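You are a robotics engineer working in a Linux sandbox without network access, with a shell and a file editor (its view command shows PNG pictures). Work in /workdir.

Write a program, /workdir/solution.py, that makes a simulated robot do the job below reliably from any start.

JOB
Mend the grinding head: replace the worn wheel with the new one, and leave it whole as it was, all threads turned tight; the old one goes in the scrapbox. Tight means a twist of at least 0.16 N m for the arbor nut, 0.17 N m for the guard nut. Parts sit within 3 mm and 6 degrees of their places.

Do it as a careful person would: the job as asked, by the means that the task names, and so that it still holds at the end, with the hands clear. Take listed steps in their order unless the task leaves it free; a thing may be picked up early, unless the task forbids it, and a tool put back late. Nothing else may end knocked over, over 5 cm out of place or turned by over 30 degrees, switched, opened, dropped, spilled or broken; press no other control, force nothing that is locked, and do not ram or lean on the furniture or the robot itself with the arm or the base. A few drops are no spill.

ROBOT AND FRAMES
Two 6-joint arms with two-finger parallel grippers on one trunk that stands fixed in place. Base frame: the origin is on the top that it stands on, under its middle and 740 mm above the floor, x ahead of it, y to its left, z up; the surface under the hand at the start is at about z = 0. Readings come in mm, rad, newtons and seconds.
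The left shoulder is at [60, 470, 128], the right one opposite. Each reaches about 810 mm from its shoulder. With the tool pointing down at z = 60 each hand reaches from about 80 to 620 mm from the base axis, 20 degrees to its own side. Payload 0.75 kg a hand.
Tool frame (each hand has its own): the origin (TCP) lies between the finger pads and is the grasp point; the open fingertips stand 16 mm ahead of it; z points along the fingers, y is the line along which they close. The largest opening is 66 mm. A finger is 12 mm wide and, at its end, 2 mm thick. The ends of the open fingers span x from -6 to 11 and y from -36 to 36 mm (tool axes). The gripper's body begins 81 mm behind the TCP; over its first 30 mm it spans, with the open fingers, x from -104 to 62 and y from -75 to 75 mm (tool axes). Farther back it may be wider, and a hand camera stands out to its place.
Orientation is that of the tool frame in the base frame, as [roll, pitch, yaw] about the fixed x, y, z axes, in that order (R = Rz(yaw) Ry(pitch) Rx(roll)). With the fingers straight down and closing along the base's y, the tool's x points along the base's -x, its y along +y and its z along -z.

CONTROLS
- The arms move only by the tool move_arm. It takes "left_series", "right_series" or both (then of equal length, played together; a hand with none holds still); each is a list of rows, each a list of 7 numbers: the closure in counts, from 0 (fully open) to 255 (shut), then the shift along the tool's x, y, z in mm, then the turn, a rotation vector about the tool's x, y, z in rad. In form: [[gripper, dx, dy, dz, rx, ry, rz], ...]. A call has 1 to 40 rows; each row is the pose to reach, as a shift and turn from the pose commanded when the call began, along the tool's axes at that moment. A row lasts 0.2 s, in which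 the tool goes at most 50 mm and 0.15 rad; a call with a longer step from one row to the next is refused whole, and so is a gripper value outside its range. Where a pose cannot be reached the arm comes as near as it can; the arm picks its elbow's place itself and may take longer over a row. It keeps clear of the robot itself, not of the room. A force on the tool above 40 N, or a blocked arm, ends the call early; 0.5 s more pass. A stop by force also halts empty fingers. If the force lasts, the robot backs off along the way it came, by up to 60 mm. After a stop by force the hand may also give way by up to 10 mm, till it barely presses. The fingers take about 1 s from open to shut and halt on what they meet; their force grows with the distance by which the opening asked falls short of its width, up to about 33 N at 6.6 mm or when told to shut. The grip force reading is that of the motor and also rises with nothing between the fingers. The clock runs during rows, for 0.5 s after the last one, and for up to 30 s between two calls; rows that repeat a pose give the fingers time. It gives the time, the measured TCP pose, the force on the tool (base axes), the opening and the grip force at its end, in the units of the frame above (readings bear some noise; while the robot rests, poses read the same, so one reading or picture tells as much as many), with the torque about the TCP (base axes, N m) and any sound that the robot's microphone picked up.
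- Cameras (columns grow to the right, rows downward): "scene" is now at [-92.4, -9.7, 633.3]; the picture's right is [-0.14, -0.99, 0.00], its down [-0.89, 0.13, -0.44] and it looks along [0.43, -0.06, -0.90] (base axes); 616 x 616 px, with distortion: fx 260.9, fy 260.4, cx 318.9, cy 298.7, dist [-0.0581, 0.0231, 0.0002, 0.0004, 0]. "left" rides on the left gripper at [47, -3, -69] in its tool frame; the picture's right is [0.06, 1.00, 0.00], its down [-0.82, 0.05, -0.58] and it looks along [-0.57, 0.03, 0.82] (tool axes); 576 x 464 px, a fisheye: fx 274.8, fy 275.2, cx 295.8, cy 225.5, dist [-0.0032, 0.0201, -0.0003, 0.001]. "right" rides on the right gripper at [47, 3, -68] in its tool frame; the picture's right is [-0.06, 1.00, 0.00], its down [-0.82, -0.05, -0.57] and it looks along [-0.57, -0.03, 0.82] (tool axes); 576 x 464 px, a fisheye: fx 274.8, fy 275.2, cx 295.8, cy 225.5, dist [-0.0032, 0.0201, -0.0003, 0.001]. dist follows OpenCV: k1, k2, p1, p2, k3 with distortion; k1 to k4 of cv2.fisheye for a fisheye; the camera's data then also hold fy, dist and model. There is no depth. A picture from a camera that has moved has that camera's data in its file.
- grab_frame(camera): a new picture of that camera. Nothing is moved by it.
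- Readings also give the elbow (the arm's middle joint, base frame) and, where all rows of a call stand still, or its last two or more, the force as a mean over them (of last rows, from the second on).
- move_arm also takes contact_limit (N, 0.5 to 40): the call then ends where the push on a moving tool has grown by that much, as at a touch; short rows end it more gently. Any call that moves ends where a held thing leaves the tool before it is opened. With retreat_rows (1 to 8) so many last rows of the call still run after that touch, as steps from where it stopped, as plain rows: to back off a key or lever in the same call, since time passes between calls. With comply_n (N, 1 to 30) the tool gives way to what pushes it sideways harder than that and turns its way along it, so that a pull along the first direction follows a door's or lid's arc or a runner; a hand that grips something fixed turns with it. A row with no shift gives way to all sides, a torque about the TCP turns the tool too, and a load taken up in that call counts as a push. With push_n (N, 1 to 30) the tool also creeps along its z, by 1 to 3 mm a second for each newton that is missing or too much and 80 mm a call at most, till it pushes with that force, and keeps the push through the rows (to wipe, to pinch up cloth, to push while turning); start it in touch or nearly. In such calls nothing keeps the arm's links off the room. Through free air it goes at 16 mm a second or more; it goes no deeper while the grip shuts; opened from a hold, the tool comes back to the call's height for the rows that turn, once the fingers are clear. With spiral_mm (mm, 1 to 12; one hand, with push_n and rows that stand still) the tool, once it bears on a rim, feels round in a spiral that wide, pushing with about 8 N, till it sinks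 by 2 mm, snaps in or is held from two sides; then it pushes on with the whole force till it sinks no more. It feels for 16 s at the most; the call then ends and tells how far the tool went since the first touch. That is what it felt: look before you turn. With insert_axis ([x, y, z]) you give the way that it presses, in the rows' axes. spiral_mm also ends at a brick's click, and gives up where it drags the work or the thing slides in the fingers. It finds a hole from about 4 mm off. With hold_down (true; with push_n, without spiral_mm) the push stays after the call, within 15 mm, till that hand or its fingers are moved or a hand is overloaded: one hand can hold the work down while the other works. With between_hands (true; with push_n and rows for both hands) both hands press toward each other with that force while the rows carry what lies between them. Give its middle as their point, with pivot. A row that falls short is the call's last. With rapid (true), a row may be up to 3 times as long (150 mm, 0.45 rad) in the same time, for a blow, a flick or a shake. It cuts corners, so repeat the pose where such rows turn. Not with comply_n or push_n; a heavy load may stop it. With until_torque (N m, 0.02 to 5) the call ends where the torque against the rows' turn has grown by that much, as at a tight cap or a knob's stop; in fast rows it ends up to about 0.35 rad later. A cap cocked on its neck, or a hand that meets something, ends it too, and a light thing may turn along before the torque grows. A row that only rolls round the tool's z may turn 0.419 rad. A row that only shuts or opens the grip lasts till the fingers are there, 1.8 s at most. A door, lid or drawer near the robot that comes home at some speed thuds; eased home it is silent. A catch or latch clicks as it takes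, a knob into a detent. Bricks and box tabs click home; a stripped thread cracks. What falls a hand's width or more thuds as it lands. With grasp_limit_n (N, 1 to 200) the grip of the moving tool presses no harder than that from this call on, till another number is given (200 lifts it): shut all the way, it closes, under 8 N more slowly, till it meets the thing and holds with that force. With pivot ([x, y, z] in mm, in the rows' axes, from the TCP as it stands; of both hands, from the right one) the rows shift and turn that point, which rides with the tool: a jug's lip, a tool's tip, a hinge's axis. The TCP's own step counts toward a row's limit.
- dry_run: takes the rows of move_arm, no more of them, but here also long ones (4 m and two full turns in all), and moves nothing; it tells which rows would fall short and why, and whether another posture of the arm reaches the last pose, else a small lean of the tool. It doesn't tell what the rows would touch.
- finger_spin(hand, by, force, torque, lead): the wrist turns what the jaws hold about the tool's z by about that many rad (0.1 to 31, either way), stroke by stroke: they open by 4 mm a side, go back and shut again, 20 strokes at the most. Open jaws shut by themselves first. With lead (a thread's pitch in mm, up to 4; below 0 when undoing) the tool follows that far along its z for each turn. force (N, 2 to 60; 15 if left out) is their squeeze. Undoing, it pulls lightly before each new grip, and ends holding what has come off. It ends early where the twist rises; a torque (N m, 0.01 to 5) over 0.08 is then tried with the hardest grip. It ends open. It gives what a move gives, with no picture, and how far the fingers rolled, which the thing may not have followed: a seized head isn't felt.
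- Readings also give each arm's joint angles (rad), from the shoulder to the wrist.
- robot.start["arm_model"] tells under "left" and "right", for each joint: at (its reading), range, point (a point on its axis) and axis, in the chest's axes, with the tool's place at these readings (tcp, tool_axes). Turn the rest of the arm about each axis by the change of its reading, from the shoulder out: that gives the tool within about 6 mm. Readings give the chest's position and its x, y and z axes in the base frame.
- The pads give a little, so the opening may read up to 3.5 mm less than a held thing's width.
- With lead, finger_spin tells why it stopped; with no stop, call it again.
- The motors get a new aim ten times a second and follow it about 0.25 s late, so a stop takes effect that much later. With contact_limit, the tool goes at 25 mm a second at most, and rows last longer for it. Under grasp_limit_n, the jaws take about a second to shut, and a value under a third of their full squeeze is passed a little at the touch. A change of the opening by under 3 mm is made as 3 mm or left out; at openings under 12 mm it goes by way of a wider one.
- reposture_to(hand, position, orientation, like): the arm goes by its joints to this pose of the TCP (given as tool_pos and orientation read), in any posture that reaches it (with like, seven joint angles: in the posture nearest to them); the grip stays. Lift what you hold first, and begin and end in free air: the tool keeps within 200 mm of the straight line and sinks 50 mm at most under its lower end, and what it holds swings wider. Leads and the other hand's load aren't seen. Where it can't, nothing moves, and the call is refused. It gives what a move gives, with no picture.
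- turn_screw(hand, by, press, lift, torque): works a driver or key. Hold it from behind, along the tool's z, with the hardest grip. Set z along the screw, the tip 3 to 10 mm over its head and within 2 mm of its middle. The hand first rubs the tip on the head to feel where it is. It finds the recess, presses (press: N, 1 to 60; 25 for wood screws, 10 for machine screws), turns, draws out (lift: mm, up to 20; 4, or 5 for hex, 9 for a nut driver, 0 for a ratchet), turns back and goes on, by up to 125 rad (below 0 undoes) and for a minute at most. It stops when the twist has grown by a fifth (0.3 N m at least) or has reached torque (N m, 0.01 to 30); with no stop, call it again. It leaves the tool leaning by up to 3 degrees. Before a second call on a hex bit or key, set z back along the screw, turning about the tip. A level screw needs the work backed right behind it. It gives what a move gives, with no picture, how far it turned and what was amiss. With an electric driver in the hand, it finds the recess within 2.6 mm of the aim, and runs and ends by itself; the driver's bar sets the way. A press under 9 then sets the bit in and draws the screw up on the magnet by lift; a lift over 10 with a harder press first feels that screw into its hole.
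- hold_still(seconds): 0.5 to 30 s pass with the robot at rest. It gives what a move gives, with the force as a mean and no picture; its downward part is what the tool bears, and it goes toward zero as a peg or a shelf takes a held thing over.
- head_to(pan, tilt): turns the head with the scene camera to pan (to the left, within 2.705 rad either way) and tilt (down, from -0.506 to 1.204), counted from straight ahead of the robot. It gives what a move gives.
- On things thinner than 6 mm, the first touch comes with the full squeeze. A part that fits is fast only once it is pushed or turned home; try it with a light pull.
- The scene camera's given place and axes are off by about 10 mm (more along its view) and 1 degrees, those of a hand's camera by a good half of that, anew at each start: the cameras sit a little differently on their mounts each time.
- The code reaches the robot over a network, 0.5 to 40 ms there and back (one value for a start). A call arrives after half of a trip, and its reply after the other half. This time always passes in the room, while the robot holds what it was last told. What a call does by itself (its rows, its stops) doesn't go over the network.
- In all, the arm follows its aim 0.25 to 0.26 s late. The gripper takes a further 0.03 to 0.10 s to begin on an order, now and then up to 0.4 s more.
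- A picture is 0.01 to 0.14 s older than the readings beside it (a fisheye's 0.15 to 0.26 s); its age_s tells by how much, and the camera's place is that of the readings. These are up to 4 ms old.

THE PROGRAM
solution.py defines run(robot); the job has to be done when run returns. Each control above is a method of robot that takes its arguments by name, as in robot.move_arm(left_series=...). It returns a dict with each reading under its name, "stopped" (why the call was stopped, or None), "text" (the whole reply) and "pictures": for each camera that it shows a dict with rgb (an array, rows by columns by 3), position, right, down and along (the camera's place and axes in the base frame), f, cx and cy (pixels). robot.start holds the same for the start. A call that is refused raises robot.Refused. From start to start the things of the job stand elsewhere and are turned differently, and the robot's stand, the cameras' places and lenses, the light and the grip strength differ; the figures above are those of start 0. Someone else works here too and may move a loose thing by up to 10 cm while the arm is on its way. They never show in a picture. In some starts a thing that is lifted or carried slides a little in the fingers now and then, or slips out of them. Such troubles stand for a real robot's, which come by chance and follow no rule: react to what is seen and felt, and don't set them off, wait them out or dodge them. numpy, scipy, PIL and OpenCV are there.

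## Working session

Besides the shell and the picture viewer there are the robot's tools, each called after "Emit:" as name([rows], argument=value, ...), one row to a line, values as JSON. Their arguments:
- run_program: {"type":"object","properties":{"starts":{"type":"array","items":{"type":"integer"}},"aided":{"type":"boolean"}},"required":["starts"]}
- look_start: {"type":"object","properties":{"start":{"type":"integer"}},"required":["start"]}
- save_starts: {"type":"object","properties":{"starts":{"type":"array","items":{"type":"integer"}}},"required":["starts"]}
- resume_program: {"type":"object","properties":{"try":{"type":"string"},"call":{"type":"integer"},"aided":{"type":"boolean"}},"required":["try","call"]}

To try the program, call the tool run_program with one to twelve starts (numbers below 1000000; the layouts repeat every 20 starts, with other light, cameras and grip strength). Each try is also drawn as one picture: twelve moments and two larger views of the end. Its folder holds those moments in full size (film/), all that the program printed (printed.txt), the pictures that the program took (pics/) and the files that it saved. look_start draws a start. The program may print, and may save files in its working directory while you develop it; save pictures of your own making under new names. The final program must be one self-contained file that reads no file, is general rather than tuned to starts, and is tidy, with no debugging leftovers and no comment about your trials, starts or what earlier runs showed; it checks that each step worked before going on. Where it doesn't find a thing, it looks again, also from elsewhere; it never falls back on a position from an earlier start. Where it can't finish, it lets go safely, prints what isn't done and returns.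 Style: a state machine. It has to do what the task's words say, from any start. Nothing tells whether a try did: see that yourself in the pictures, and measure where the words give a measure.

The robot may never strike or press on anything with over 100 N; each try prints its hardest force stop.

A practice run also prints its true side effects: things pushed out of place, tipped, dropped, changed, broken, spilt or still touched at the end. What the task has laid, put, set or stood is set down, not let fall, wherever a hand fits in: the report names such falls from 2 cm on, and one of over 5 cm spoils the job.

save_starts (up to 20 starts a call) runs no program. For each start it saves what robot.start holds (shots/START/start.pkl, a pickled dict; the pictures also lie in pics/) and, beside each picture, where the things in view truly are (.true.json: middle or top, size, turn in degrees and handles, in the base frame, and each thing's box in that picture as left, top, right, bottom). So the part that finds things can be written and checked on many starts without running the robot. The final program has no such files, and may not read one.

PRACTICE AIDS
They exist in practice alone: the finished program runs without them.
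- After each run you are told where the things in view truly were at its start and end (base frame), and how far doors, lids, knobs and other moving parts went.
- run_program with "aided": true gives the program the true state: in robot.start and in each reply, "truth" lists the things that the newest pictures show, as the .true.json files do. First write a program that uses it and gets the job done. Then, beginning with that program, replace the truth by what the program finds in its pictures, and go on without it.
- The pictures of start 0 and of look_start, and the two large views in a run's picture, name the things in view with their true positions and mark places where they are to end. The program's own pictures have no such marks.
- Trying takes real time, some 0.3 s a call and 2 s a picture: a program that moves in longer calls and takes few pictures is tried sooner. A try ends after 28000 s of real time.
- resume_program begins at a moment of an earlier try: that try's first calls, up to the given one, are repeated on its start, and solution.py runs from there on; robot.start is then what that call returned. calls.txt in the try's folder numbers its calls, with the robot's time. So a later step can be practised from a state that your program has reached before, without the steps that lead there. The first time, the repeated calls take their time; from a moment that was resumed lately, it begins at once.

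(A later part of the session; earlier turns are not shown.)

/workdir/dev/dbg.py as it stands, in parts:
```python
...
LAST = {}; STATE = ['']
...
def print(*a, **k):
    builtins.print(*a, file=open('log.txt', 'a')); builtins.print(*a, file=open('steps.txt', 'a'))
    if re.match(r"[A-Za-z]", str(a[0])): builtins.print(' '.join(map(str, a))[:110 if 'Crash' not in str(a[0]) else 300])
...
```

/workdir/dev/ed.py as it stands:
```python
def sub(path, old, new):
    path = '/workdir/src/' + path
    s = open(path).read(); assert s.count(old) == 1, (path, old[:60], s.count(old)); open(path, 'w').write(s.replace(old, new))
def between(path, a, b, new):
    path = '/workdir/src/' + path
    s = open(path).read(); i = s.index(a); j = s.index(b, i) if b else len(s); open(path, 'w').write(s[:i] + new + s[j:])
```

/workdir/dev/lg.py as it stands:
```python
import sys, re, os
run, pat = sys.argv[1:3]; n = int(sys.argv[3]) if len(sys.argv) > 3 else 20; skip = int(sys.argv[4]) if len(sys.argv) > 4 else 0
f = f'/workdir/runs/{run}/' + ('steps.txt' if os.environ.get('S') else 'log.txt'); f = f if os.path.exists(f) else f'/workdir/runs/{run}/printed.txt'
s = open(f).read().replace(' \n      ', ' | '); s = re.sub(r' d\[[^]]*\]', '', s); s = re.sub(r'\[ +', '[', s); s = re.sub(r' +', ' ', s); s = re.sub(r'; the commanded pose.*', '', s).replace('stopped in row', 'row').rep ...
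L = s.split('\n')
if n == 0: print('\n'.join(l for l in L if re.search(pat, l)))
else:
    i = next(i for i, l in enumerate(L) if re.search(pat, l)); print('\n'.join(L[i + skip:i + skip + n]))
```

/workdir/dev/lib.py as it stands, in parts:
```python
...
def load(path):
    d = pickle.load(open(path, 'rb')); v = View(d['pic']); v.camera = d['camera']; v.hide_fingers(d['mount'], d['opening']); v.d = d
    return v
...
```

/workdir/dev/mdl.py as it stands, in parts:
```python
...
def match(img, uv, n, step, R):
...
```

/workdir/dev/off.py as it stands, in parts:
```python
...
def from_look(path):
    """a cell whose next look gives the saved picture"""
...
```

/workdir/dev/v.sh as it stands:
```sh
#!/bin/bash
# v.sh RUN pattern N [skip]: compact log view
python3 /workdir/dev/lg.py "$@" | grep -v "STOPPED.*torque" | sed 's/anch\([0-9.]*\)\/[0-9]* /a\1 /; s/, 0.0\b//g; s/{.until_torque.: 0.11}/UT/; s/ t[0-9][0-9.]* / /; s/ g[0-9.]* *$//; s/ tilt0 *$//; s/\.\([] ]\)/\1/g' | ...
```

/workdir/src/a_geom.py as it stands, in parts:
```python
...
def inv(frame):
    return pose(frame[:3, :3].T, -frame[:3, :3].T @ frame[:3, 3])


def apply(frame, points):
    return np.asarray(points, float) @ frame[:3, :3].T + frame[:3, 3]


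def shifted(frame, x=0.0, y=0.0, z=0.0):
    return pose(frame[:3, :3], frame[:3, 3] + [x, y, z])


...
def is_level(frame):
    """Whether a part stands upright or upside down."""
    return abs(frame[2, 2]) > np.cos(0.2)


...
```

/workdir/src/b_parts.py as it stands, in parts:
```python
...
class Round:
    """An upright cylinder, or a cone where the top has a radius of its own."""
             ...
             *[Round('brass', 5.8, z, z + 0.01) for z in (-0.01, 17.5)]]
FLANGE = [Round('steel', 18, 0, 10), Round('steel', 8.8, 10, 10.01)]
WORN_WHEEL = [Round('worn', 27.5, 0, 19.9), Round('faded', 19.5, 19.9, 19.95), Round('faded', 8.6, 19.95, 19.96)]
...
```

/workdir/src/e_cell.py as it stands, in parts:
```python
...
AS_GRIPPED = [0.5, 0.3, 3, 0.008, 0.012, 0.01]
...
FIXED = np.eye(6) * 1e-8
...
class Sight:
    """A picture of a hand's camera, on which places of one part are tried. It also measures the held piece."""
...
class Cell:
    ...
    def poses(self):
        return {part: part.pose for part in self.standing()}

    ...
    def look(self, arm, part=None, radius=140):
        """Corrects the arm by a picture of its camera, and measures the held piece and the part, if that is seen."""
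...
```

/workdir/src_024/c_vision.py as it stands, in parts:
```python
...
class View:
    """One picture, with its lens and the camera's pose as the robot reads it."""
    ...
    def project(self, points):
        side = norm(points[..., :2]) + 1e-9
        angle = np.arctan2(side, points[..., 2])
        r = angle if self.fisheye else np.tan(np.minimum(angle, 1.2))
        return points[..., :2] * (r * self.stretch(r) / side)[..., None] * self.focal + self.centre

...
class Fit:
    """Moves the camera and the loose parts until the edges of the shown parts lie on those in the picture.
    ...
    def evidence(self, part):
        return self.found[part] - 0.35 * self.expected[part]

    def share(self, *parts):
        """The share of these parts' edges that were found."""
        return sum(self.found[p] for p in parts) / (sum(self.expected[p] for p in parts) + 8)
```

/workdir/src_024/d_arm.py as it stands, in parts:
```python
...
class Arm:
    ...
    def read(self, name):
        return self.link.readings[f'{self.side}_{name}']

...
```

Emit:
run_program(starts=[0,1,2,3,4,5,6,7,10,12,13,17], aided=true)

```text
start 0: the program ran to its end; ended at 1355 s after 789 calls; force stops 0; side effects: none; picture: runs/026_start0/film.png
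truly, at the start (base frame, mm): wheel guard middle [255.0, 65.0, 90.0], turned -90.0 degrees; new wheel middle [133.0, -8.0, 10.0], turned 102.0 degrees; guard nut middle [255.0, 139.0, 118.0], turned -90.0 degrees; guard nut middle [255.0, -9.0, 118.0], turned -90.0 degrees; worn wheel middle [255.0, 65.0, 55.0], turned -90.0 degrees; scrapbox top [221.0, -203.0, 4.0], turned -104.0 degrees; guard rest middle [341.0, 315.0, 42.0], turned -90.0 degrees; guard board middle [305.0, 315.0, 9.0], turned -90.0 degrees; scrapbox middle [221.0, -203.0, 18.0], turned -104.0 degrees; wheel change leaflet middle [560.0, 46.0, 133.0], turned -91.0 degrees
truly, at the end (base frame, mm): wheel guard middle [255.0, 66.0, 90.0], turned -90.0 degrees; new wheel middle [255.0, 65.0, 55.0], turned 111.0 degrees; outer flange middle [255.0, 65.0, 70.0], turned -160.0 degrees; guard nut middle [255.0, 139.0, 118.0], turned -133.0 degrees; guard nut middle [255.0, -9.0, 119.0], turned 140.0 degrees; worn wheel middle [223.0, -202.0, 14.0], turned -81.0 degrees; scrapbox top [221.0, -203.0, 4.0], turned -104.0 degrees; guard rest middle [341.0, 315.0, 42.0], turned -90.0 degrees; guard board middle [305.0, 315.0, 9.0], turned -90.0 degrees; scrapbox middle [221.0, -203.0, 18.0], turned -104.0 degrees
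worn wheel in the scrapbox: the worn wheel slipped out of the fingers
flange on: the flange does not sit right
The new wheel is on, the nuts are tight and the worn wheel is in the scrapbox.
END c789 real1739

start 1: the program ran to its end; ended at 1301 s after 739 calls; force stops 0; side effects: none; picture: runs/026_start1/film.png
truly, at the start (base frame, mm): wheel guard middle [255.0, 65.0, 90.0], turned -90.0 degrees; new wheel middle [145.0, -85.0, 10.0], turned -84.0 degrees; guard nut middle [255.0, 139.0, 118.0], turned -90.0 degrees; guard nut middle [255.0, -9.0, 118.0], turned -90.0 degrees; worn wheel middle [255.0, 65.0, 55.0], turned -90.0 degrees; scrapbox top [181.0, -243.0, 4.0], turned -78.0 degrees; guard rest middle [341.0, 315.0, 42.0], turned -90.0 degrees; guard board middle [305.0, 315.0, 9.0], turned -90.0 degrees; scrapbox middle [181.0, -243.0, 18.0], turned -78.0 degrees; wheel change leaflet middle [567.0, -19.0, 133.0], turned -89.0 degrees
truly, at the end (base frame, mm): wheel guard middle [255.0, 66.0, 90.0], turned -90.0 degrees; new wheel middle [255.0, 65.0, 55.0], turned -84.0 degrees; guard nut middle [255.0, 139.0, 119.0], turned 142.0 degrees; guard nut middle [255.0, -9.0, 119.0], turned -82.0 degrees; worn wheel middle [181.0, -240.0, 14.0], turned -119.0 degrees; scrapbox top [181.0, -243.0, 4.0], turned -78.0 degrees; guard rest middle [341.0, 315.0, 42.0], turned -90.0 degrees; guard board middle [305.0, 315.0, 9.0], turned -90.0 degrees; scrapbox middle [181.0, -243.0, 18.0], turned -78.0 degrees
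flange on: the flange does not sit right
The new wheel is on, the nuts are tight and the worn wheel is in the scrapbox.
END c739 real1680

start 2: the program ran to its end; ended at 1350 s after 797 calls; force stops 0; side effects: none; picture: runs/026_start2/film.png
truly, at the start (base frame, mm): wheel guard middle [255.0, 65.0, 90.0], turned -90.0 degrees; new wheel middle [132.0, 61.0, 10.0], turned -66.0 degrees; guard nut middle [255.0, 139.0, 118.0], turned -90.0 degrees; guard nut middle [255.0, -9.0, 118.0], turned -90.0 degrees; worn wheel middle [255.0, 65.0, 55.0], turned -90.0 degrees; scrapbox top [219.0, -191.0, 4.0], turned 120.0 degrees; guard rest middle [341.0, 315.0, 42.0], turned -90.0 degrees; scrapbox middle [219.0, -191.0, 18.0], turned 120.0 degrees; guard board middle [305.0, 315.0, 9.0], turned -90.0 degrees; wheel change leaflet middle [565.0, -38.0, 133.0], turned -91.0 degrees
truly, at the end (base frame, mm): wheel guard middle [254.0, 65.0, 90.0], turned -90.0 degrees; new wheel middle [255.0, 65.0, 55.0], turned -115.0 degrees; outer flange middle [255.0, 65.0, 70.0], turned 69.0 degrees; guard nut middle [255.0, 139.0, 118.0], turned 140.0 degrees; guard nut middle [255.0, -9.0, 118.0], turned -66.0 degrees; worn wheel middle [217.0, -192.0, 14.0], turned -53.0 degrees; scrapbox top [219.0, -191.0, 4.0], turned 120.0 degrees; guard rest middle [341.0, 315.0, 42.0], turned -90.0 degrees; guard board middle [305.0, 315.0, 9.0], turned -90.0 degrees; scrapbox middle [219.0, -191.0, 18.0], turned 120.0 degrees
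flange on: the flange does not sit right
The new wheel is on, the nuts are tight and the worn wheel is in the scrapbox.
END c797 real1717

start 3: the program ran to its end; ended at 1507 s after 864 calls; force stops 0; side effects: none; picture: runs/026_start3/film.png
truly, at the start (base frame, mm): wheel guard middle [255.0, 65.0, 90.0], turned -90.0 degrees; new wheel middle [233.0, -215.0, 10.0], turned -67.0 degrees; guard nut middle [255.0, 139.0, 118.0], turned -90.0 degrees; guard nut middle [255.0, -9.0, 118.0], turned -90.0 degrees; worn wheel middle [255.0, 65.0, 55.0], turned -90.0 degrees; scrapbox top [390.0, -175.0, 4.0], turned -87.0 degrees; guard rest middle [341.0, 315.0, 42.0], turned -90.0 degrees; scrapbox middle [390.0, -175.0, 18.0], turned -87.0 degrees; guard board middle [305.0, 315.0, 9.0], turned -90.0 degrees; wheel change leaflet middle [593.0, -3.0, 133.0], turned -91.0 degrees
truly, at the end (base frame, mm): wheel guard middle [255.0, 66.0, 90.0], turned -90.0 degrees; new wheel middle [255.0, 65.0, 55.0], turned 7.0 degrees; outer flange middle [255.0, 65.0, 70.0], turned -78.0 degrees; arbor nut middle [255.0, 65.0, 84.0], turned 121.0 degrees; guard nut middle [255.0, 139.0, 118.0], turned -62.0 degrees; guard nut middle [255.0, -9.0, 119.0], turned 175.0 degrees; worn wheel middle [391.0, -172.0, 14.0], turned 176.0 degrees; scrapbox top [390.0, -175.0, 4.0], turned -87.0 degrees; guard rest middle [341.0, 315.0, 42.0], turned -90.0 degrees; guard board middle [305.0, 315.0, 9.0], turned -90.0 degrees; scrapbox middle [390.0, -175.0, 18.0], turned -87.0 degrees
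new wheel on: the new wheel slipped out of the fingers
The new wheel is on, the nuts are tight and the worn wheel is in the scrapbox.
END c864 real1846

start 4: the program ran to its end; ended at 1330 s after 784 calls; force stops 0; side effects: none; picture: runs/026_start4/film.png
truly, at the start (base frame, mm): wheel guard middle [255.0, 65.0, 90.0], turned -90.0 degrees; new wheel middle [396.0, -104.0, 10.0], turned 94.0 degrees; guard nut middle [255.0, 139.0, 118.0], turned -90.0 degrees; guard nut middle [255.0, -9.0, 118.0], turned -90.0 degrees; worn wheel middle [255.0, 65.0, 55.0], turned -90.0 degrees; scrapbox top [272.0, -162.0, 4.0], turned -6.0 degrees; scrapbox middle [272.0, -162.0, 18.0], turned -6.0 degrees; guard rest middle [341.0, 315.0, 42.0], turned -90.0 degrees; guard board middle [305.0, 315.0, 9.0], turned -90.0 degrees; wheel change leaflet middle [585.0, 1.0, 133.0], turned -92.0 degrees
truly, at the end (base frame, mm): wheel guard middle [256.0, 65.0, 90.0], turned -90.0 degrees; new wheel middle [255.0, 65.0, 55.0], turned 28.0 degrees; outer flange middle [255.0, 65.0, 70.0], turned 95.0 degrees; guard nut middle [255.0, 139.0, 118.0], turned 131.0 degrees; guard nut middle [255.0, -9.0, 119.0], turned -121.0 degrees; worn wheel middle [270.0, -163.0, 14.0], turned -138.0 degrees; scrapbox top [272.0, -162.0, 4.0], turned -6.0 degrees; guard rest middle [341.0, 315.0, 42.0], turned -90.0 degrees; guard board middle [305.0, 315.0, 9.0], turned -90.0 degrees; scrapbox middle [272.0, -162.0, 18.0], turned -6.0 degrees
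The new wheel is on, the nuts are tight and the worn wheel is in the scrapbox.
END c784 real1672

start 5: the program ran to its end; ended at 1219 s after 700 calls; force stops 0; side effects: none; picture: runs/026_start5/film.png
truly, at the start (base frame, mm): wheel guard middle [255.0, -35.0, 90.0], turned -90.0 degrees; new wheel middle [164.0, -45.0, 10.0], turned 168.0 degrees; guard nut middle [255.0, 39.0, 118.0], turned -90.0 degrees; guard nut middle [255.0, -109.0, 118.0], turned -90.0 degrees; worn wheel middle [255.0, -35.0, 55.0], turned -90.0 degrees; scrapbox top [192.0, -233.0, 4.0], turned 71.0 degrees; guard rest middle [341.0, 215.0, 42.0], turned -90.0 degrees; scrapbox middle [192.0, -233.0, 18.0], turned 71.0 degrees; guard board middle [305.0, 215.0, 9.0], turned -90.0 degrees; wheel change leaflet middle [601.0, -125.0, 133.0], turned -84.0 degrees
truly, at the end (base frame, mm): wheel guard middle [255.0, -34.0, 90.0], turned -90.0 degrees; new wheel middle [255.0, -35.0, 55.0], turned -142.0 degrees; outer flange middle [255.0, -35.0, 70.0], turned 161.0 degrees; guard nut middle [255.0, 39.0, 119.0], turned -128.0 degrees; guard nut middle [255.0, -109.0, 119.0], turned 86.0 degrees; worn wheel middle [189.0, -232.0, 14.0], turned -101.0 degrees; scrapbox top [192.0, -233.0, 4.0], turned 71.0 degrees; scrapbox middle [192.0, -233.0, 18.0], turned 71.0 degrees; guard rest middle [341.0, 215.0, 42.0], turned -90.0 degrees; guard board middle [305.0, 215.0, 9.0], turned -90.0 degrees
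The new wheel is on, the nuts are tight and the worn wheel is in the scrapbox.
END c700 real1549

start 6: the program ran to its end; ended at 1439 s after 840 calls; force stops 0; side effects: none; picture: runs/026_start6/film.png
truly, at the start (base frame, mm): wheel guard middle [255.0, 65.0, 90.0], turned -90.0 degrees; new wheel middle [162.0, -31.0, 10.0], turned -161.0 degrees; guard nut middle [255.0, 139.0, 118.0], turned -90.0 degrees; guard nut middle [255.0, -9.0, 118.0], turned -90.0 degrees; worn wheel middle [255.0, 65.0, 55.0], turned -90.0 degrees; scrapbox top [336.0, -143.0, 4.0], turned -128.0 degrees; guard rest middle [341.0, 315.0, 42.0], turned -90.0 degrees; scrapbox middle [336.0, -143.0, 18.0], turned -128.0 degrees; guard board middle [305.0, 315.0, 9.0], turned -90.0 degrees; wheel change leaflet middle [582.0, 39.0, 133.0], turned -101.0 degrees
truly, at the end (base frame, mm): wheel guard middle [255.0, 64.0, 90.0], turned -90.0 degrees; new wheel middle [255.0, 65.0, 55.0], turned -150.0 degrees; outer flange middle [255.0, 65.0, 70.0], turned -172.0 degrees; arbor nut middle [255.0, 65.0, 84.0], turned 131.0 degrees; guard nut middle [255.0, 139.0, 118.0], turned -175.0 degrees; guard nut middle [255.0, -9.0, 119.0], turned 167.0 degrees; worn wheel middle [334.0, -139.0, 14.0], turned -154.0 degrees; scrapbox top [336.0, -143.0, 4.0], turned -128.0 degrees; guard rest middle [341.0, 315.0, 42.0], turned -90.0 degrees; guard board middle [305.0, 315.0, 9.0], turned -90.0 degrees; scrapbox middle [336.0, -143.0, 18.0], turned -128.0 degrees
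flange on: the flange does not sit right
left guard nut on: the left guard nut slipped out of the fingers
The new wheel is on, the nuts are tight and the worn wheel is in the scrapbox.
END c840 real1809

start 7: the program ran to its end; ended at 1439 s after 821 calls; force stops 0; side effects: none; picture: runs/026_start7/film.png
truly, at the start (base frame, mm): wheel guard middle [255.0, 65.0, 90.0], turned -90.0 degrees; new wheel middle [351.0, -86.0, 10.0], turned -91.0 degrees; guard nut middle [255.0, 139.0, 118.0], turned -90.0 degrees; guard nut middle [255.0, -9.0, 118.0], turned -90.0 degrees; worn wheel middle [255.0, 65.0, 55.0], turned -90.0 degrees; scrapbox top [199.0, -155.0, 4.0], turned -125.0 degrees; guard rest middle [341.0, 315.0, 42.0], turned -90.0 degrees; scrapbox middle [199.0, -155.0, 18.0], turned -125.0 degrees; guard board middle [305.0, 315.0, 9.0], turned -90.0 degrees; wheel change leaflet middle [537.0, -57.0, 133.0], turned -83.0 degrees
truly, at the end (base frame, mm): wheel guard middle [256.0, 65.0, 90.0], turned -90.0 degrees; new wheel middle [255.0, 65.0, 55.0], turned -62.0 degrees; outer flange middle [255.0, 65.0, 70.0], turned -51.0 degrees; guard nut middle [255.0, 139.0, 119.0], turned -13.0 degrees; guard nut middle [255.0, -9.0, 119.0], turned 101.0 degrees; worn wheel middle [198.0, -159.0, 14.0], turned 164.0 degrees; scrapbox top [199.0, -155.0, 4.0], turned -125.0 degrees; guard rest middle [341.0, 315.0, 42.0], turned -90.0 degrees; guard board middle [305.0, 315.0, 9.0], turned -90.0 degrees; scrapbox middle [199.0, -155.0, 18.0], turned -125.0 degrees; wheel change leaflet middle [537.0, -57.0, 133.0], turned -83.0 degrees
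flange on: the flange does not sit right
The new wheel is on, the nuts are tight and the worn wheel is in the scrapbox.
END c821 real1842

start 10: the program ran to its end; ended at 1384 s after 796 calls; force stops 0; side effects: none; picture: runs/026_start10/film.png
truly, at the start (base frame, mm): wheel guard middle [255.0, 65.0, 90.0], turned -90.0 degrees; new wheel middle [371.0, 97.0, 10.0], turned 112.0 degrees; guard nut middle [255.0, 139.0, 118.0], turned -90.0 degrees; guard nut middle [255.0, -9.0, 118.0], turned -90.0 degrees; worn wheel middle [255.0, 65.0, 55.0], turned -90.0 degrees; scrapbox top [332.0, -147.0, 4.0], turned 22.0 degrees; guard rest middle [341.0, 315.0, 42.0], turned -90.0 degrees; scrapbox middle [332.0, -147.0, 18.0], turned 22.0 degrees; guard board middle [305.0, 315.0, 9.0], turned -90.0 degrees; wheel change leaflet middle [562.0, 85.0, 133.0], turned -84.0 degrees
truly, at the end (base frame, mm): wheel guard middle [255.0, 66.0, 90.0], turned -90.0 degrees; new wheel middle [255.0, 65.0, 55.0], turned 82.0 degrees; guard nut middle [255.0, 139.0, 119.0], turned -61.0 degrees; guard nut middle [255.0, -9.0, 119.0], turned -131.0 degrees; worn wheel middle [333.0, -151.0, 14.0], turned -78.0 degrees; scrapbox top [332.0, -147.0, 4.0], turned 22.0 degrees; guard rest middle [341.0, 315.0, 42.0], turned -90.0 degrees; guard board middle [305.0, 315.0, 9.0], turned -90.0 degrees; scrapbox middle [332.0, -147.0, 18.0], turned 22.0 degrees
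The new wheel is on, the nuts are tight and the worn wheel is in the scrapbox.
END c796 real1727

start 12: the program ran to its end; ended at 1367 s after 829 calls; force stops 0; side effects: none; picture: runs/026_start12/film.png
truly, at the start (base frame, mm): wheel guard middle [255.0, 65.0, 90.0], turned -90.0 degrees; new wheel middle [379.0, 134.0, 10.0], turned 66.0 degrees; guard nut middle [255.0, 139.0, 118.0], turned -90.0 degrees; guard nut middle [255.0, -9.0, 118.0], turned -90.0 degrees; worn wheel middle [255.0, 65.0, 55.0], turned -90.0 degrees; scrapbox top [268.0, -215.0, 4.0], turned -115.0 degrees; guard rest middle [341.0, 315.0, 42.0], turned -90.0 degrees; wheel change leaflet middle [549.0, 111.0, 133.0], turned -86.0 degrees; scrapbox middle [268.0, -215.0, 18.0], turned -115.0 degrees; guard board middle [305.0, 315.0, 9.0], turned -90.0 degrees
truly, at the end (base frame, mm): wheel guard middle [255.0, 64.0, 90.0], turned -90.0 degrees; new wheel middle [255.0, 65.0, 55.0], turned 67.0 degrees; outer flange middle [255.0, 65.0, 70.0], turned -79.0 degrees; guard nut middle [255.0, 139.0, 118.0], turned -25.0 degrees; guard nut middle [255.0, -9.0, 119.0], turned -99.0 degrees; worn wheel middle [271.0, -215.0, 14.0], turned -147.0 degrees; scrapbox top [268.0, -215.0, 4.0], turned -115.0 degrees; guard rest middle [341.0, 315.0, 42.0], turned -90.0 degrees; guard board middle [305.0, 315.0, 9.0], turned -90.0 degrees; scrapbox middle [268.0, -215.0, 18.0], turned -115.0 degrees; wheel change leaflet middle [549.0, 111.0, 133.0], turned -86.0 degrees
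The new wheel is on, the nuts are tight and the worn wheel is in the scrapbox.
END c829 real1720

start 13: the program ran to its end; ended at 1427 s after 797 calls; force stops 0; side effects: none; picture: runs/026_start13/film.png
truly, at the start (base frame, mm): wheel guard middle [255.0, 65.0, 90.0], turned -90.0 degrees; new wheel middle [142.0, -56.0, 10.0], turned 175.0 degrees; guard nut middle [255.0, 139.0, 118.0], turned -90.0 degrees; guard nut middle [255.0, -9.0, 118.0], turned -90.0 degrees; worn wheel middle [255.0, 65.0, 55.0], turned -90.0 degrees; scrapbox top [311.0, -250.0, 4.0], turned -60.0 degrees; guard rest middle [341.0, 315.0, 42.0], turned -90.0 degrees; guard board middle [305.0, 315.0, 9.0], turned -90.0 degrees; scrapbox middle [311.0, -250.0, 18.0], turned -60.0 degrees; wheel change leaflet middle [512.0, -27.0, 133.0], turned -91.0 degrees
truly, at the end (base frame, mm): wheel guard middle [254.0, 66.0, 90.0], turned -90.0 degrees; new wheel middle [255.0, 65.0, 55.0], turned -136.0 degrees; outer flange middle [255.0, 65.0, 70.0], turned -76.0 degrees; guard nut middle [255.0, 139.0, 119.0], turned -64.0 degrees; guard nut middle [255.0, -9.0, 119.0], turned -141.0 degrees; worn wheel middle [312.0, -247.0, 14.0], turned 49.0 degrees; scrapbox top [311.0, -250.0, 4.0], turned -60.0 degrees; guard rest middle [341.0, 315.0, 42.0], turned -90.0 degrees; guard board middle [305.0, 315.0, 9.0], turned -90.0 degrees; scrapbox middle [311.0, -250.0, 18.0], turned -60.0 degrees
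flange on: the flange does not sit right
The new wheel is on, the nuts are tight and the worn wheel is in the scrapbox.
END c797 real1775

start 17: the program ran to its end; ended at 1479 s after 816 calls; force stops 0; side effects: none; picture: runs/026_start17/film.png
truly, at the start (base frame, mm): wheel guard middle [255.0, 65.0, 90.0], turned -90.0 degrees; new wheel middle [340.0, -1.0, 10.0], turned -178.0 degrees; guard nut middle [255.0, 139.0, 118.0], turned -90.0 degrees; guard nut middle [255.0, -9.0, 118.0], turned -90.0 degrees; worn wheel middle [255.0, 65.0, 55.0], turned -90.0 degrees; scrapbox top [281.0, -230.0, 4.0], turned -89.0 degrees; guard rest middle [341.0, 315.0, 42.0], turned -90.0 degrees; scrapbox middle [281.0, -230.0, 18.0], turned -89.0 degrees; wheel change leaflet middle [519.0, -51.0, 133.0], turned -79.0 degrees; guard board middle [305.0, 315.0, 9.0], turned -90.0 degrees
truly, at the end (base frame, mm): wheel guard middle [255.0, 64.0, 90.0], turned -90.0 degrees; new wheel middle [255.0, 65.0, 55.0], turned 153.0 degrees; guard nut middle [255.0, 139.0, 118.0], turned -10.0 degrees; guard nut middle [255.0, -9.0, 119.0], turned 167.0 degrees; worn wheel middle [285.0, -229.0, 14.0], turned 143.0 degrees; scrapbox top [281.0, -230.0, 4.0], turned -89.0 degrees; guard rest middle [341.0, 315.0, 42.0], turned -90.0 degrees; guard board middle [305.0, 315.0, 9.0], turned -90.0 degrees; scrapbox middle [281.0, -230.0, 18.0], turned -89.0 degrees
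worn wheel in the scrapbox: the worn wheel slipped out of the fingers
The new wheel is on, the nuts are tight and the worn wheel is in the scrapbox.
END c816 real1871
```

```bash
cd /workdir; for s in 0 1 2 6 7 13; do echo "## $s"; W=230 dev/v.sh 026_start$s 'does not sit right' 7 -3 | cut -c1-230; done
```

```text
## 0
 look57 c396 L[-1.9 -1.1 110.6] yaw-130 tilt0.5 F[-0.8, 0.2, 1.0] o35.0 a0.79 | fl 76/86 [2.7 0 16.5] h-0 te[0.3 1 -0] tilt1 
 lower over 0.4 103.4:1 96.2:1 89.1:1 85.1:1 83.3:0 81.8:9 81.9:2 L[-2 -2.3 81.9] yaw-130 tilt0.3 F[-1.1, -0.2, 2.2] o35.0
 look58 c408 L[-1 -3.4 98.2] yaw-130 tilt0.4 F[-0.4, 0.2, -2.9] o44.0 a0.68 | fl 58/93 [1 1.3 72.4] h-0 t-0 te[-1 -1.3 -7.4]
flange on: the flange does not sit right
== flange on c409 real931 cpu79
 look59 c411 L[0.4 1.5 176.9] yaw-0 tilt0.2 F[0.9, -2.2, -0.4] o65.9 a0.76 | fl 41/58 [-0.1 0 64.9] h0 t-0 te[0.1 0 0.1]
== arbor nut on c411 real944 cpu85
## 1
 look59 c385 L[-1.3 -1.5 108.7] yaw-130 tilt0.4 F[0.9, -3.7, -1.9] o35.0 a0.75 | fl 85/86 [2.5 0.1 15.9] h0 te[0.7 0.7 -0.9]
 lower over 0.5 103.7:1 97.7:1 91.2:2 88.3:3 84.6:0 82.2:2 81.4:10 81.4:9 L[-1.7 -2.3 81.4] yaw-130 tilt0.5 F[-1.3, 0.6, 9.4] o35.0
 look60 c396 L[-0.1 -2.4 97.3] yaw-130 tilt0.6 F[-0.6, -0.4, -2.6] o44.1 a0.68 | fl 58/91 [0.4 0.5 68.7] h0 t-0 te[-0.4 -0.5 -3.7]
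flange on: the flange does not sit right
== flange on c397 real929 cpu76
 look61 c399 L[0.8 0.9 176.6] yaw-0 tilt0.1 F[1.9, -4.8, 2.3] o66.1 a0.76 | fl 39/55 [0.1 0.1 64.9] h0 t-0 te[-0.1 -0.1 0.1]
== arbor nut on c399 real943 cpu82
## 2
 look60 c385 L[-1.2 -2.3 110.2] yaw-130 tilt0.3 F[0.1, -1.2, 2.1] o34.5 a0.70 | fl 66/81 [3.4 0.3 16.2] h0 te[-0.2 0.9 -1]
 lower over 0.6 104.0:0 98.5:-0 91.1:2 88.8:3 88.5:4 83.4:0 82.2:0 81.7:8 81.9:-2 L[-2.1 -3.2 81.9] yaw-129 tilt0.3 F[0.1, 0.9, -1.8] o34.2
 look61 c403 L[-2.2 -3.7 100.5] yaw-129 tilt0.2 F[0.2, -0.7, -1.8] o44.4 a0.64 | fl 58/93 [0.4 0.4 68.6] h0 t-0 te[-0.4 -0.4 -3.6]
flange on: the flange does not sit right
== flange on c404 real913 cpu73
 look62 c406 L[-0.5 -0.1 177] yaw-0 tilt0.2 F[0.5, -2.8, -1.1] o66.0 a0.76 | fl 54/66 [-1.2 -0.2 68.7] h0 t-0 te[1.2 0.2 -3.7]
 grasp left h-50 lean-0 w-0.3 o52 room17
## 6
 look59 c408 L[-1 -1.3 110] yaw-130 tilt0.3 F[-0.5, 0.4, 1.4] o34.2 a0.71 | fl 54/82 [1.8 0 17.2] h-0 t-0 te[0.8 1 0.1]
 lower over 0.1 105.7:2 98.6:0 93.3:2 89.6:3 88.3:2 85.2:1 83.4:2 82.2:9 82.3:8 L[-1.6 -1.7 82.3] yaw-129 tilt0.1 F[-1.0, 0.8, 7.6] o34.2
 look60 c420 L[-0.4 -0.7 97.9] yaw-129 tilt0.2 F[-0.4, 1.0, -2.5] o44.2 a0.67 | fl 42/83 [0.5 0.8 68.9] h0 t-0 te[-0.5 -0.8 -3.9]
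flange on: the flange does not sit right
== flange on c421 real894 cpu70
 look61 c423 L[1.2 0.6 177.1] yaw0 tilt0.2 F[2.8, -4.2, 2.2] o66.0 a0.77 | fl 35/68 [0.5 0.8 68.9] h0 t-0 te[-0.5 -0.8 -3.9] tilt0 NOT OK
 Changes [-78 -62] [-29 -190] [-1 5] [59 -234] [106 -179] [89 243] [178 343]
## 7
 look61 c424 L[-2.8 -2.7 109.4] yaw-131 tilt0.1 F[-0.8, 2.5, -0.6] o34.3 a0.74 | fl 68/83 [3.1 0.2 16.1] h0 te[0.6 0.5 -0.3]
 lower over 0.3 104.0:2 98.4:2 92.5:1 89.0:2 86.0:1 83.9:1 82.5:1 81.4:10 81.4:5 L[-1.9 -2.9 81.4] yaw-130 tilt0.3 F[-2.2, 1.5, 5.2] o34.3
 look62 c440 L[-1.6 -2.8 98] yaw-130 tilt0.1 F[0.1, 0.3, -2.1] o44.4 a0.71 | fl 56/88 [0.6 0.7 68.8] h0 t-0 te[-0.6 -0.7 -3.8]
flange on: the flange does not sit right
== flange on c441 real977 cpu79
 look63 c443 L[0.8 1.4 176.8] yaw0 tilt0.1 F[2.8, -4.9, 1.1] o66.1 a0.74 | fl 47/63 [-0.7 0.4 68.7] h0 t-0 te[0.7 -0.4 -3.7]
 grasp left h-50 lean-0 w-0.2 o52 room18
## 13
 look58 c392 L[-1.7 -2 109.9] yaw-120 tilt0.3 F[1.1, 0.1, 1.1] o33.9 a0.73 | fl 72/84 [2.4 0.1 15.7] h-0 te[-0.6 0 -1.2]
 lower over 1.2 101.2:0 96.4:1 89.4:1 87.1:0 84.2:2 82.5:2 81.9:10 81.9:4 L[-0.8 -2.1 81.9] yaw-120 tilt0.4 F[-1.7, 3.8, 3.9] o33.9
 look59 c405 L[0.6 -2.8 98.5] yaw-120 tilt0.4 F[-1.1, 0.6, -2.9] o44.1 a0.67 | fl 44/86 [0.8 0.2 68.7] h0 t-0 te[-0.8 -0.2 -3.7]
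flange on: the flange does not sit right
== flange on c406 real927 cpu86
 look60 c408 L[1 1.3 177.2] yaw0 tilt0.1 F[1.3, -3.2, 1.1] o66.1 a0.75 | fl 43/62 [-0.3 0.3 68.8] h-0 t-0 te[0.3 -0.3 -3.8]
 grasp left h-50 lean-0 w-0.2 o52 room18
```

```bash
cd /workdir; cat > dev/t24.py <<'E'
exec(open('/workdir/dev/off.py').read())
_edges = View.find_edges; LAST = {}
def find_edges(self, pixels, *a):
    r = _edges(self, pixels, *a); LAST['m'] = (pixels, *r); return r
View.find_edges = find_edges
rows = []
for f in sys.argv[1:]:
    d, c, arm, part = from_look(f'runs/{f}.pkl'); part.pose = part.seat; part.seated = True; part.lost = False
    s = Sight(arm, part, c.poses()); ims = []
    for z in (0, 4):
        fit = s.fit(shifted(part.seat, z=z)); print(f, z, fit.found[part], fit.expected[part], round(fit.evidence(part)), fit.poses[part][:3, 3], 'others', [(fit.found[p], fit.expected[p]) for p in s.anchors])
        S = 3; im = cv2.resize(d['pic']['rgb'][..., ::-1], None, fx=S, fy=S, interpolation=cv2.INTER_CUBIC)
        for p, o, w in zip(*LAST['m']): cv2.circle(im, tuple(int(v) for v in (p + 0.5) * S * 16 - 8), 20, (0, 255, 0) if abs(o) < 1.3 and w > 0.3 else (255, 255, 0) if w > 0.3 else (255, 0, 255), -1, cv2.LINE_AA, 4)
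        u, v = (s.view.project(apply(inv(fit.camera), [0, 0, 65])) * S).astype(int); ims.append(im[max(0, v - 200):max(0, v - 200) + 400, u - 230:u + 230])
    rows.append(np.hstack(ims))
cv2.imwrite('view/a.jpg', np.vstack(rows[:2]))
E
python3 dev/t24.py 026_start1/v060 026_start13/v059 026_start0/v058 026_start2/v061 026_start6/v060 026_start7/v062 026_start2/v062 026_start7/v063
```

```text
026_start1/v060 0 60 98 26 [-0.13 -0.01 65.43] others [(131, 209), (81, 90)]
026_start1/v060 4 58 91 26 [ 0.42  0.46 68.71] others [(131, 210), (71, 78)]
026_start13/v059 0 45 94 12 [ 0.19 -0.27 65.24] others [(119, 195), (79, 84)]
026_start13/v059 4 44 86 14 [ 0.75  0.17 68.68] others [(115, 195), (70, 75)]
026_start0/v058 0 56 96 22 [-0.12 -0.14 65.17] others [(128, 211), (89, 94)]
026_start0/v058 4 47 87 17 [ 0.52  0.48 68.63] others [(130, 210), (78, 82)]
026_start2/v061 0 57 91 25 [-0.09 -0.28 65.47] others [(121, 222), (91, 94)]
026_start2/v061 4 58 93 25 [ 0.36  0.37 68.62] others [(117, 221), (83, 85)]
026_start6/v060 0 39 97 5 [-0.24  0.2  65.11] others [(126, 202), (82, 87)]
026_start6/v060 4 42 83 13 [ 0.54  0.81 68.88] others [(118, 201), (70, 73)]
026_start7/v062 0 57 96 23 [ 0.1   0.12 65.39] others [(154, 236), (89, 92)]
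026_start7/v062 4 56 88 25 [ 0.65  0.7  68.83] others [(154, 236), (76, 79)]
026_start2/v062 0 51 64 29 [-0.29 -0.25 64.99] others [(302, 394), (60, 70)]
026_start2/v062 4 54 66 31 [-1.15 -0.17 68.69] others [(300, 394), (60, 69)]
026_start7/v063 0 46 71 21 [ 0.25  0.13 65.05] others [(288, 395), (68, 75)]
026_start7/v063 4 47 63 25 [-0.7   0.38 68.74] others [(289, 395), (58, 65)]
```

View /workdir/view/a.jpg

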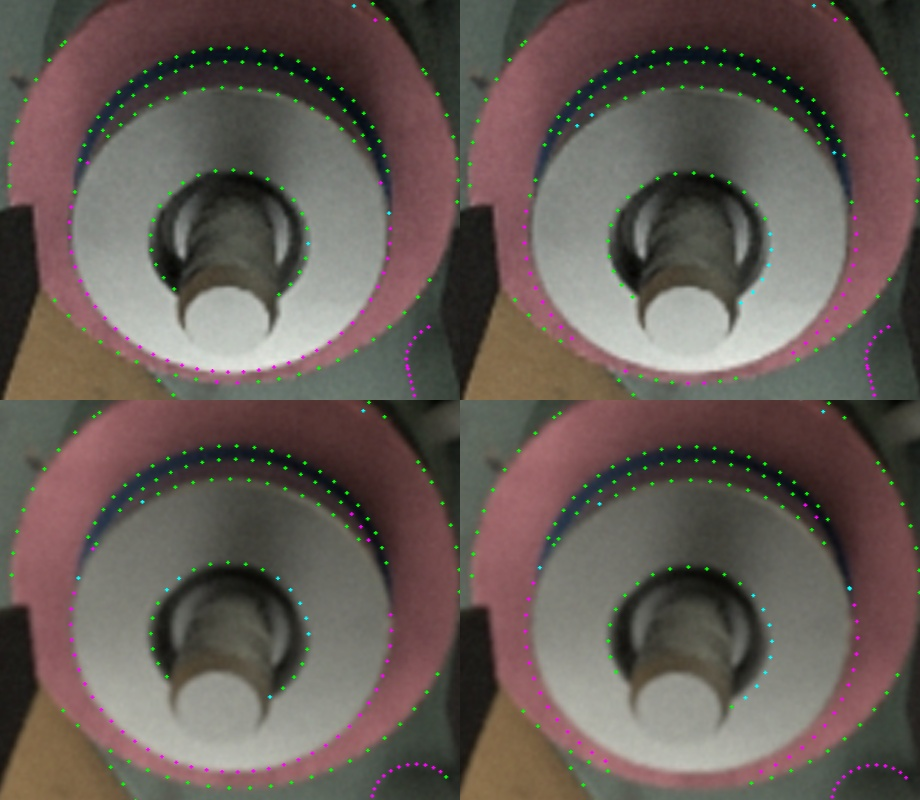

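```bash
cd /workdir; cat > dev/t25.py <<'E'
# share statistics of one part over logged looks, at the logged pose
exec(open('/workdir/dev/off.py').read())
import re, collections
from multiprocessing import Pool
NAME = sys.argv[1]
def variants():
    return eval(sys.argv[2])
def files():
    for f in sorted(glob.glob('runs/026_*/v*.pkl') + glob.glob('runs/024_start1[3479]/v*.pkl')):
        d = pickle.load(open(f, 'rb'))
        if NAME in d['poses'] and (NAME in d['sought'] or d['held'] == NAME): yield f
def one(f):
    d, c, arm, _ = from_look(f); part = next(p for p in c.parts if p.name == NAME); out = []
    if part.seated and not part.pitch: part.pose = part.seat
    kind = 'held' if part.holder else ('pin' + ('N' if c.new_wheel.seated else 'W') if part.seated else 'bench' if is_level(part.pose) else 'tipped')
    load, arm.load = arm.load, None; s = Sight(arm, part, c.poses()); arm.load = load
    if load: s.poses[load] = inv(arm.mount) @ load.pose
    for solids in variants():
        part.solids = solids
        fit = Fit(s.view, s.poses, [part], {part: AS_GRIPPED}, FIXED, (8, 5, 3, 3), part) if part.holder else s.fit(part.pose)
        out.append(fit.share(part))
    return kind, out
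R = Pool(2).map(one, list(files()))
by = collections.defaultdict(list)
for k, o in R: by[k].append(o)
for k, v in by.items():
    v = np.array(v); v = v[v.max(1) > 0.42]; print(f'{k:7s}{len(v):4d} mean', v.mean(0), 'p10', np.percentile(v, 10, axis=0), 'min', v.min(0))
E
time python3 dev/t25.py flange "[FLANGE, [Round('screw',18,0,10),Round('screw',8.8,10,10.01)], [Round('steel',18,0,9.99),Round('screw',18,9.99,10),Round('screw',8.8,10,10.01)], [Round('screw',18,0,10),Round('hole',8.8,10,10.01)], [Round('paper',18,0,10),Round('paper',8.8,10,10.01)]]"
```

```text
pinW     32 mean [0.79 0.79 0.87 0.78 0.78] p10 [0.72 0.71 0.82 0.71 0.71] min [0.68 0.68 0.79 0.69 0.68]
held    108 mean [0.71 0.69 0.76 0.64 0.67] p10 [0.63 0.6  0.69 0.53 0.59] min [0.54 0.52 0.56 0.45 0.53]
tipped  103 mean [0.44 0.44 0.47 0.4  0.41] p10 [0.32 0.3  0.31 0.24 0.2 ] min [0.11 0.   0.15 0.   0.  ]
bench    65 mean [0.69 0.71 0.77 0.7  0.71] p10 [0.53 0.54 0.58 0.52 0.54] min [0.46 0.47 0.31 0.42 0.47]
pinN     30 mean [0.64 0.85 0.88 0.84 0.85] p10 [0.48 0.8  0.85 0.8  0.81] min [0.37 0.75 0.75 0.73 0.79]
real	1m56.260s
user	3m21.311s
sys	0m1.989s
```

```bash
cd /workdir; python3 dev/t25.py flange "[[Round('steel',18,0,9.99),Round('screw',18,9.99,10),Round('screw',8.8,10,10.01)], [Round('steel',18,0,9.99),Round('screw',18,9.99,10),Round('screw',8.8,10,10.01),Round('screw',8.8,-0.01,0)], [Round('steel',18,0.01,9.99),Round('screw',18,9.99,10),Round('screw',18,0,0.01),Round('screw',8.8,10,10.01),Round('screw',8.8,-0.01,0)]]"; echo; python3 dev/t25.py "worn wheel" "[WORN_WHEEL, WORN_WHEEL+[Round('faded',19.5,-0.05,0),Round('faded',8.6,-0.06,-0.05)], [Round('worn',27.5,0,19.9),Round('faded',19.5,19.9,19.95),Round('hole',8.6,19.95,19.96)]]"; echo;  python3 dev/t25.py "arbor nut" "[ARBOR_NUT]"; echo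; python3 dev/t25.py "new wheel" "[NEW_WHEEL]"
```

```text
pinW     32 mean [0.87 0.87 0.84] p10 [0.82 0.82 0.74] min [0.79 0.79 0.69]
held    108 mean [0.76 0.76 0.75] p10 [0.69 0.69 0.63] min [0.56 0.56 0.52]
tipped   84 mean [0.51 0.5  0.47] p10 [0.35 0.33 0.35] min [0.2 0.2 0. ]
bench    65 mean [0.77 0.77 0.72] p10 [0.58 0.58 0.55] min [0.31 0.31 0.46]
pinN     30 mean [0.88 0.88 0.89] p10 [0.85 0.85 0.85] min [0.75 0.75 0.71]

pinW     29 mean [0.67 0.67 0.67] p10 [0.46 0.46 0.45] min [0.42 0.42 0.43]
held     79 mean [0.72 0.72 0.68] p10 [0.53 0.53 0.51] min [0.45 0.45 0.41]
tipped    7 mean [0.63 0.58 0.62] p10 [0.47 0.4  0.47] min [0.46 0.32 0.46]
bench    66 mean [0.74 0.74 0.74] p10 [0.55 0.55 0.55] min [0.49 0.49 0.49]

pinW     32 mean [0.75] p10 [0.66] min [0.59]
held    122 mean [0.71] p10 [0.62] min [0.44]
bench    94 mean [0.66] p10 [0.51] min [0.44]
tipped   23 mean [0.64] p10 [0.49] min [0.43]
pinN     52 mean [0.78] p10 [0.74] min [0.63]

bench    65 mean [0.8] p10 [0.68] min [0.42]
held     67 mean [0.68] p10 [0.58] min [0.5]
pinN     13 mean [0.89] p10 [0.84] min [0.82]
```

```bash
cd /workdir; python3 - <<'E'
exec(open('dev/ed.py').read())
sub('b_parts.py', "FLANGE = [Round('steel', 18, 0, 10), Round('steel', 8.8, 10, 10.01)]", "FLANGE = [Round('steel', 18, 0, 9.99), Round('bright steel', 18, 9.99, 10), Round('bright steel', 8.8, 10, 10.01)]")
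s = open('src/b_parts.py').read().replace("'screw'", "'bright steel'"); open('src/b_parts.py', 'w').write(s)
E
cat > dev/worst.py <<'E'
import re, glob, sys, cv2, numpy as np
key = sys.argv[1]; R = []
for f in glob.glob(f'/workdir/runs/{sys.argv[2]}*/log.txt'):
    n = 0
    for l in open(f):
        m = re.match(r'  look(\d+)', l)
        if m: n = int(m.group(1))
        m = re.match(rf' +{key} (\d+)/(\d+)', l)
        if m: R.append((int(m.group(1)) / (int(m.group(2)) + 8), f[:-8], n))
R.sort(); ims = []; used = {}
for s, d, n in R:
    used[d] = used.get(d, 0) + 1
    if used[d] > 2 or len(ims) == 6: continue
    print(round(s, 2), d[-11:], n); im = cv2.imread(f'{d}/v{n:03d}.jpg')[150:650, 290:890]
    ims.append(cv2.resize(cv2.convertScaleAbs(im, alpha=1.5), (420, 350), interpolation=cv2.INTER_AREA))
print(np.round([r[0] for r in R[:25]], 2))
cv2.imwrite('/workdir/view/a.jpg', np.vstack([np.hstack(ims[:3]), np.hstack(ims[3:])]))
E
python3 dev/worst.py wowh 026
```

```text
0.42 /026_start4 34
0.45 /026_start1 36
0.46 /026_start6 35
0.46 /026_start2 35
0.47 /026_start6 38
0.47 026_start13 41
[0.42 0.45 0.46 0.46 0.47 0.47 0.49 0.49 0.5  0.5  0.51 0.51 0.52 0.52
 0.52 0.52 0.53 0.53 0.54 0.54 0.54 0.55 0.55 0.56 0.56]
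```

View /workdir/view/a.jpg

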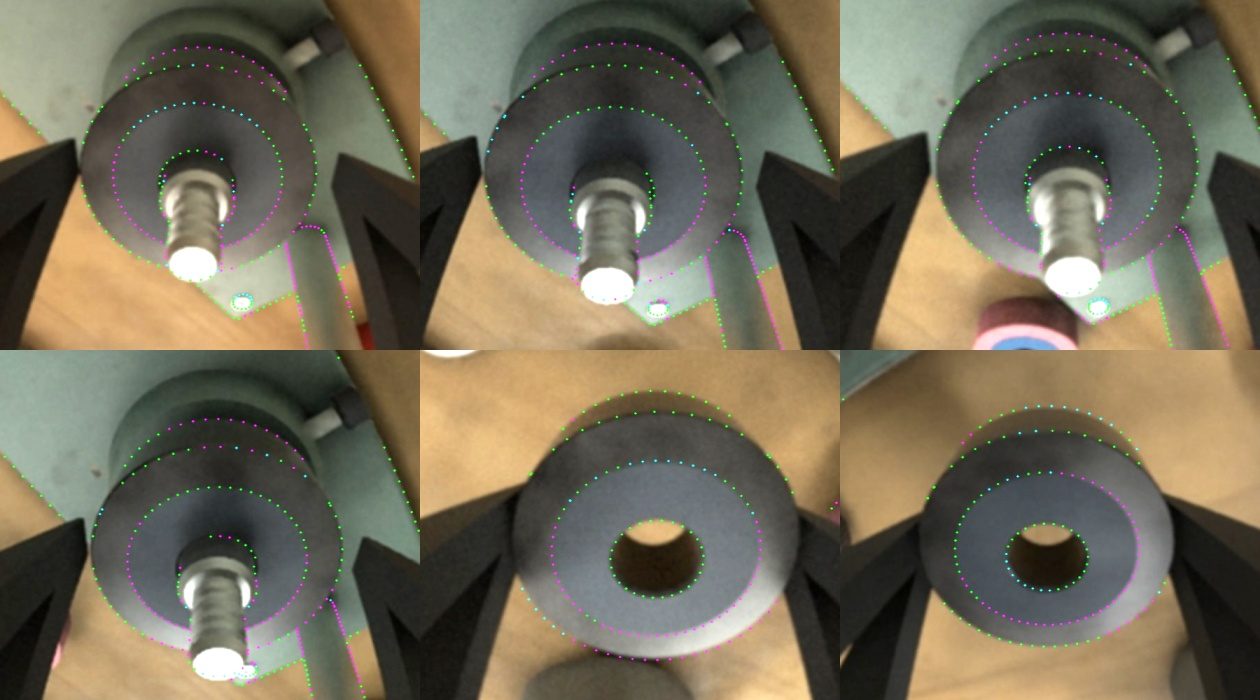

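```bash
cd /workdir; python3 dev/t25.py "worn wheel" "[WORN_WHEEL, [Round('worn',27.5,0,19.9),Round('worn',19.5,19.9,19.95),Round('worn',8.6,19.95,19.96)], [Round('worn',27.5,0,19.9),Round('worn',8.6,19.9,19.91)], [Round('worn',27.5,0,19.9),Round('worn',8.6,19.9,19.91),Round('worn',8.6,-0.01,0)], [Round('faded',27.5,0,19.9),Round('faded',8.6,19.9,19.91)], [Round('black',27.5,0,19.9),Round('black',8.6,19.9,19.91)]]"
```

```text
pinW     30 mean [0.66 0.71 0.6  0.6  0.58 0.56] p10 [0.45 0.63 0.54 0.54 0.5  0.49] min [0.4  0.57 0.44 0.44 0.44 0.39]
held     79 mean [0.72 0.81 0.7  0.7  0.64 0.67] p10 [0.53 0.73 0.61 0.61 0.53 0.57] min [0.45 0.66 0.48 0.48 0.41 0.49]
tipped    8 mean [0.6  0.62 0.6  0.57 0.55 0.58] p10 [0.43 0.36 0.36 0.3  0.34 0.36] min [0.38 0.3  0.3  0.29 0.33 0.3 ]
bench    66 mean [0.74 0.79 0.71 0.71 0.7  0.68] p10 [0.55 0.71 0.62 0.62 0.62 0.57] min [0.49 0.67 0.57 0.57 0.56 0.52]
```

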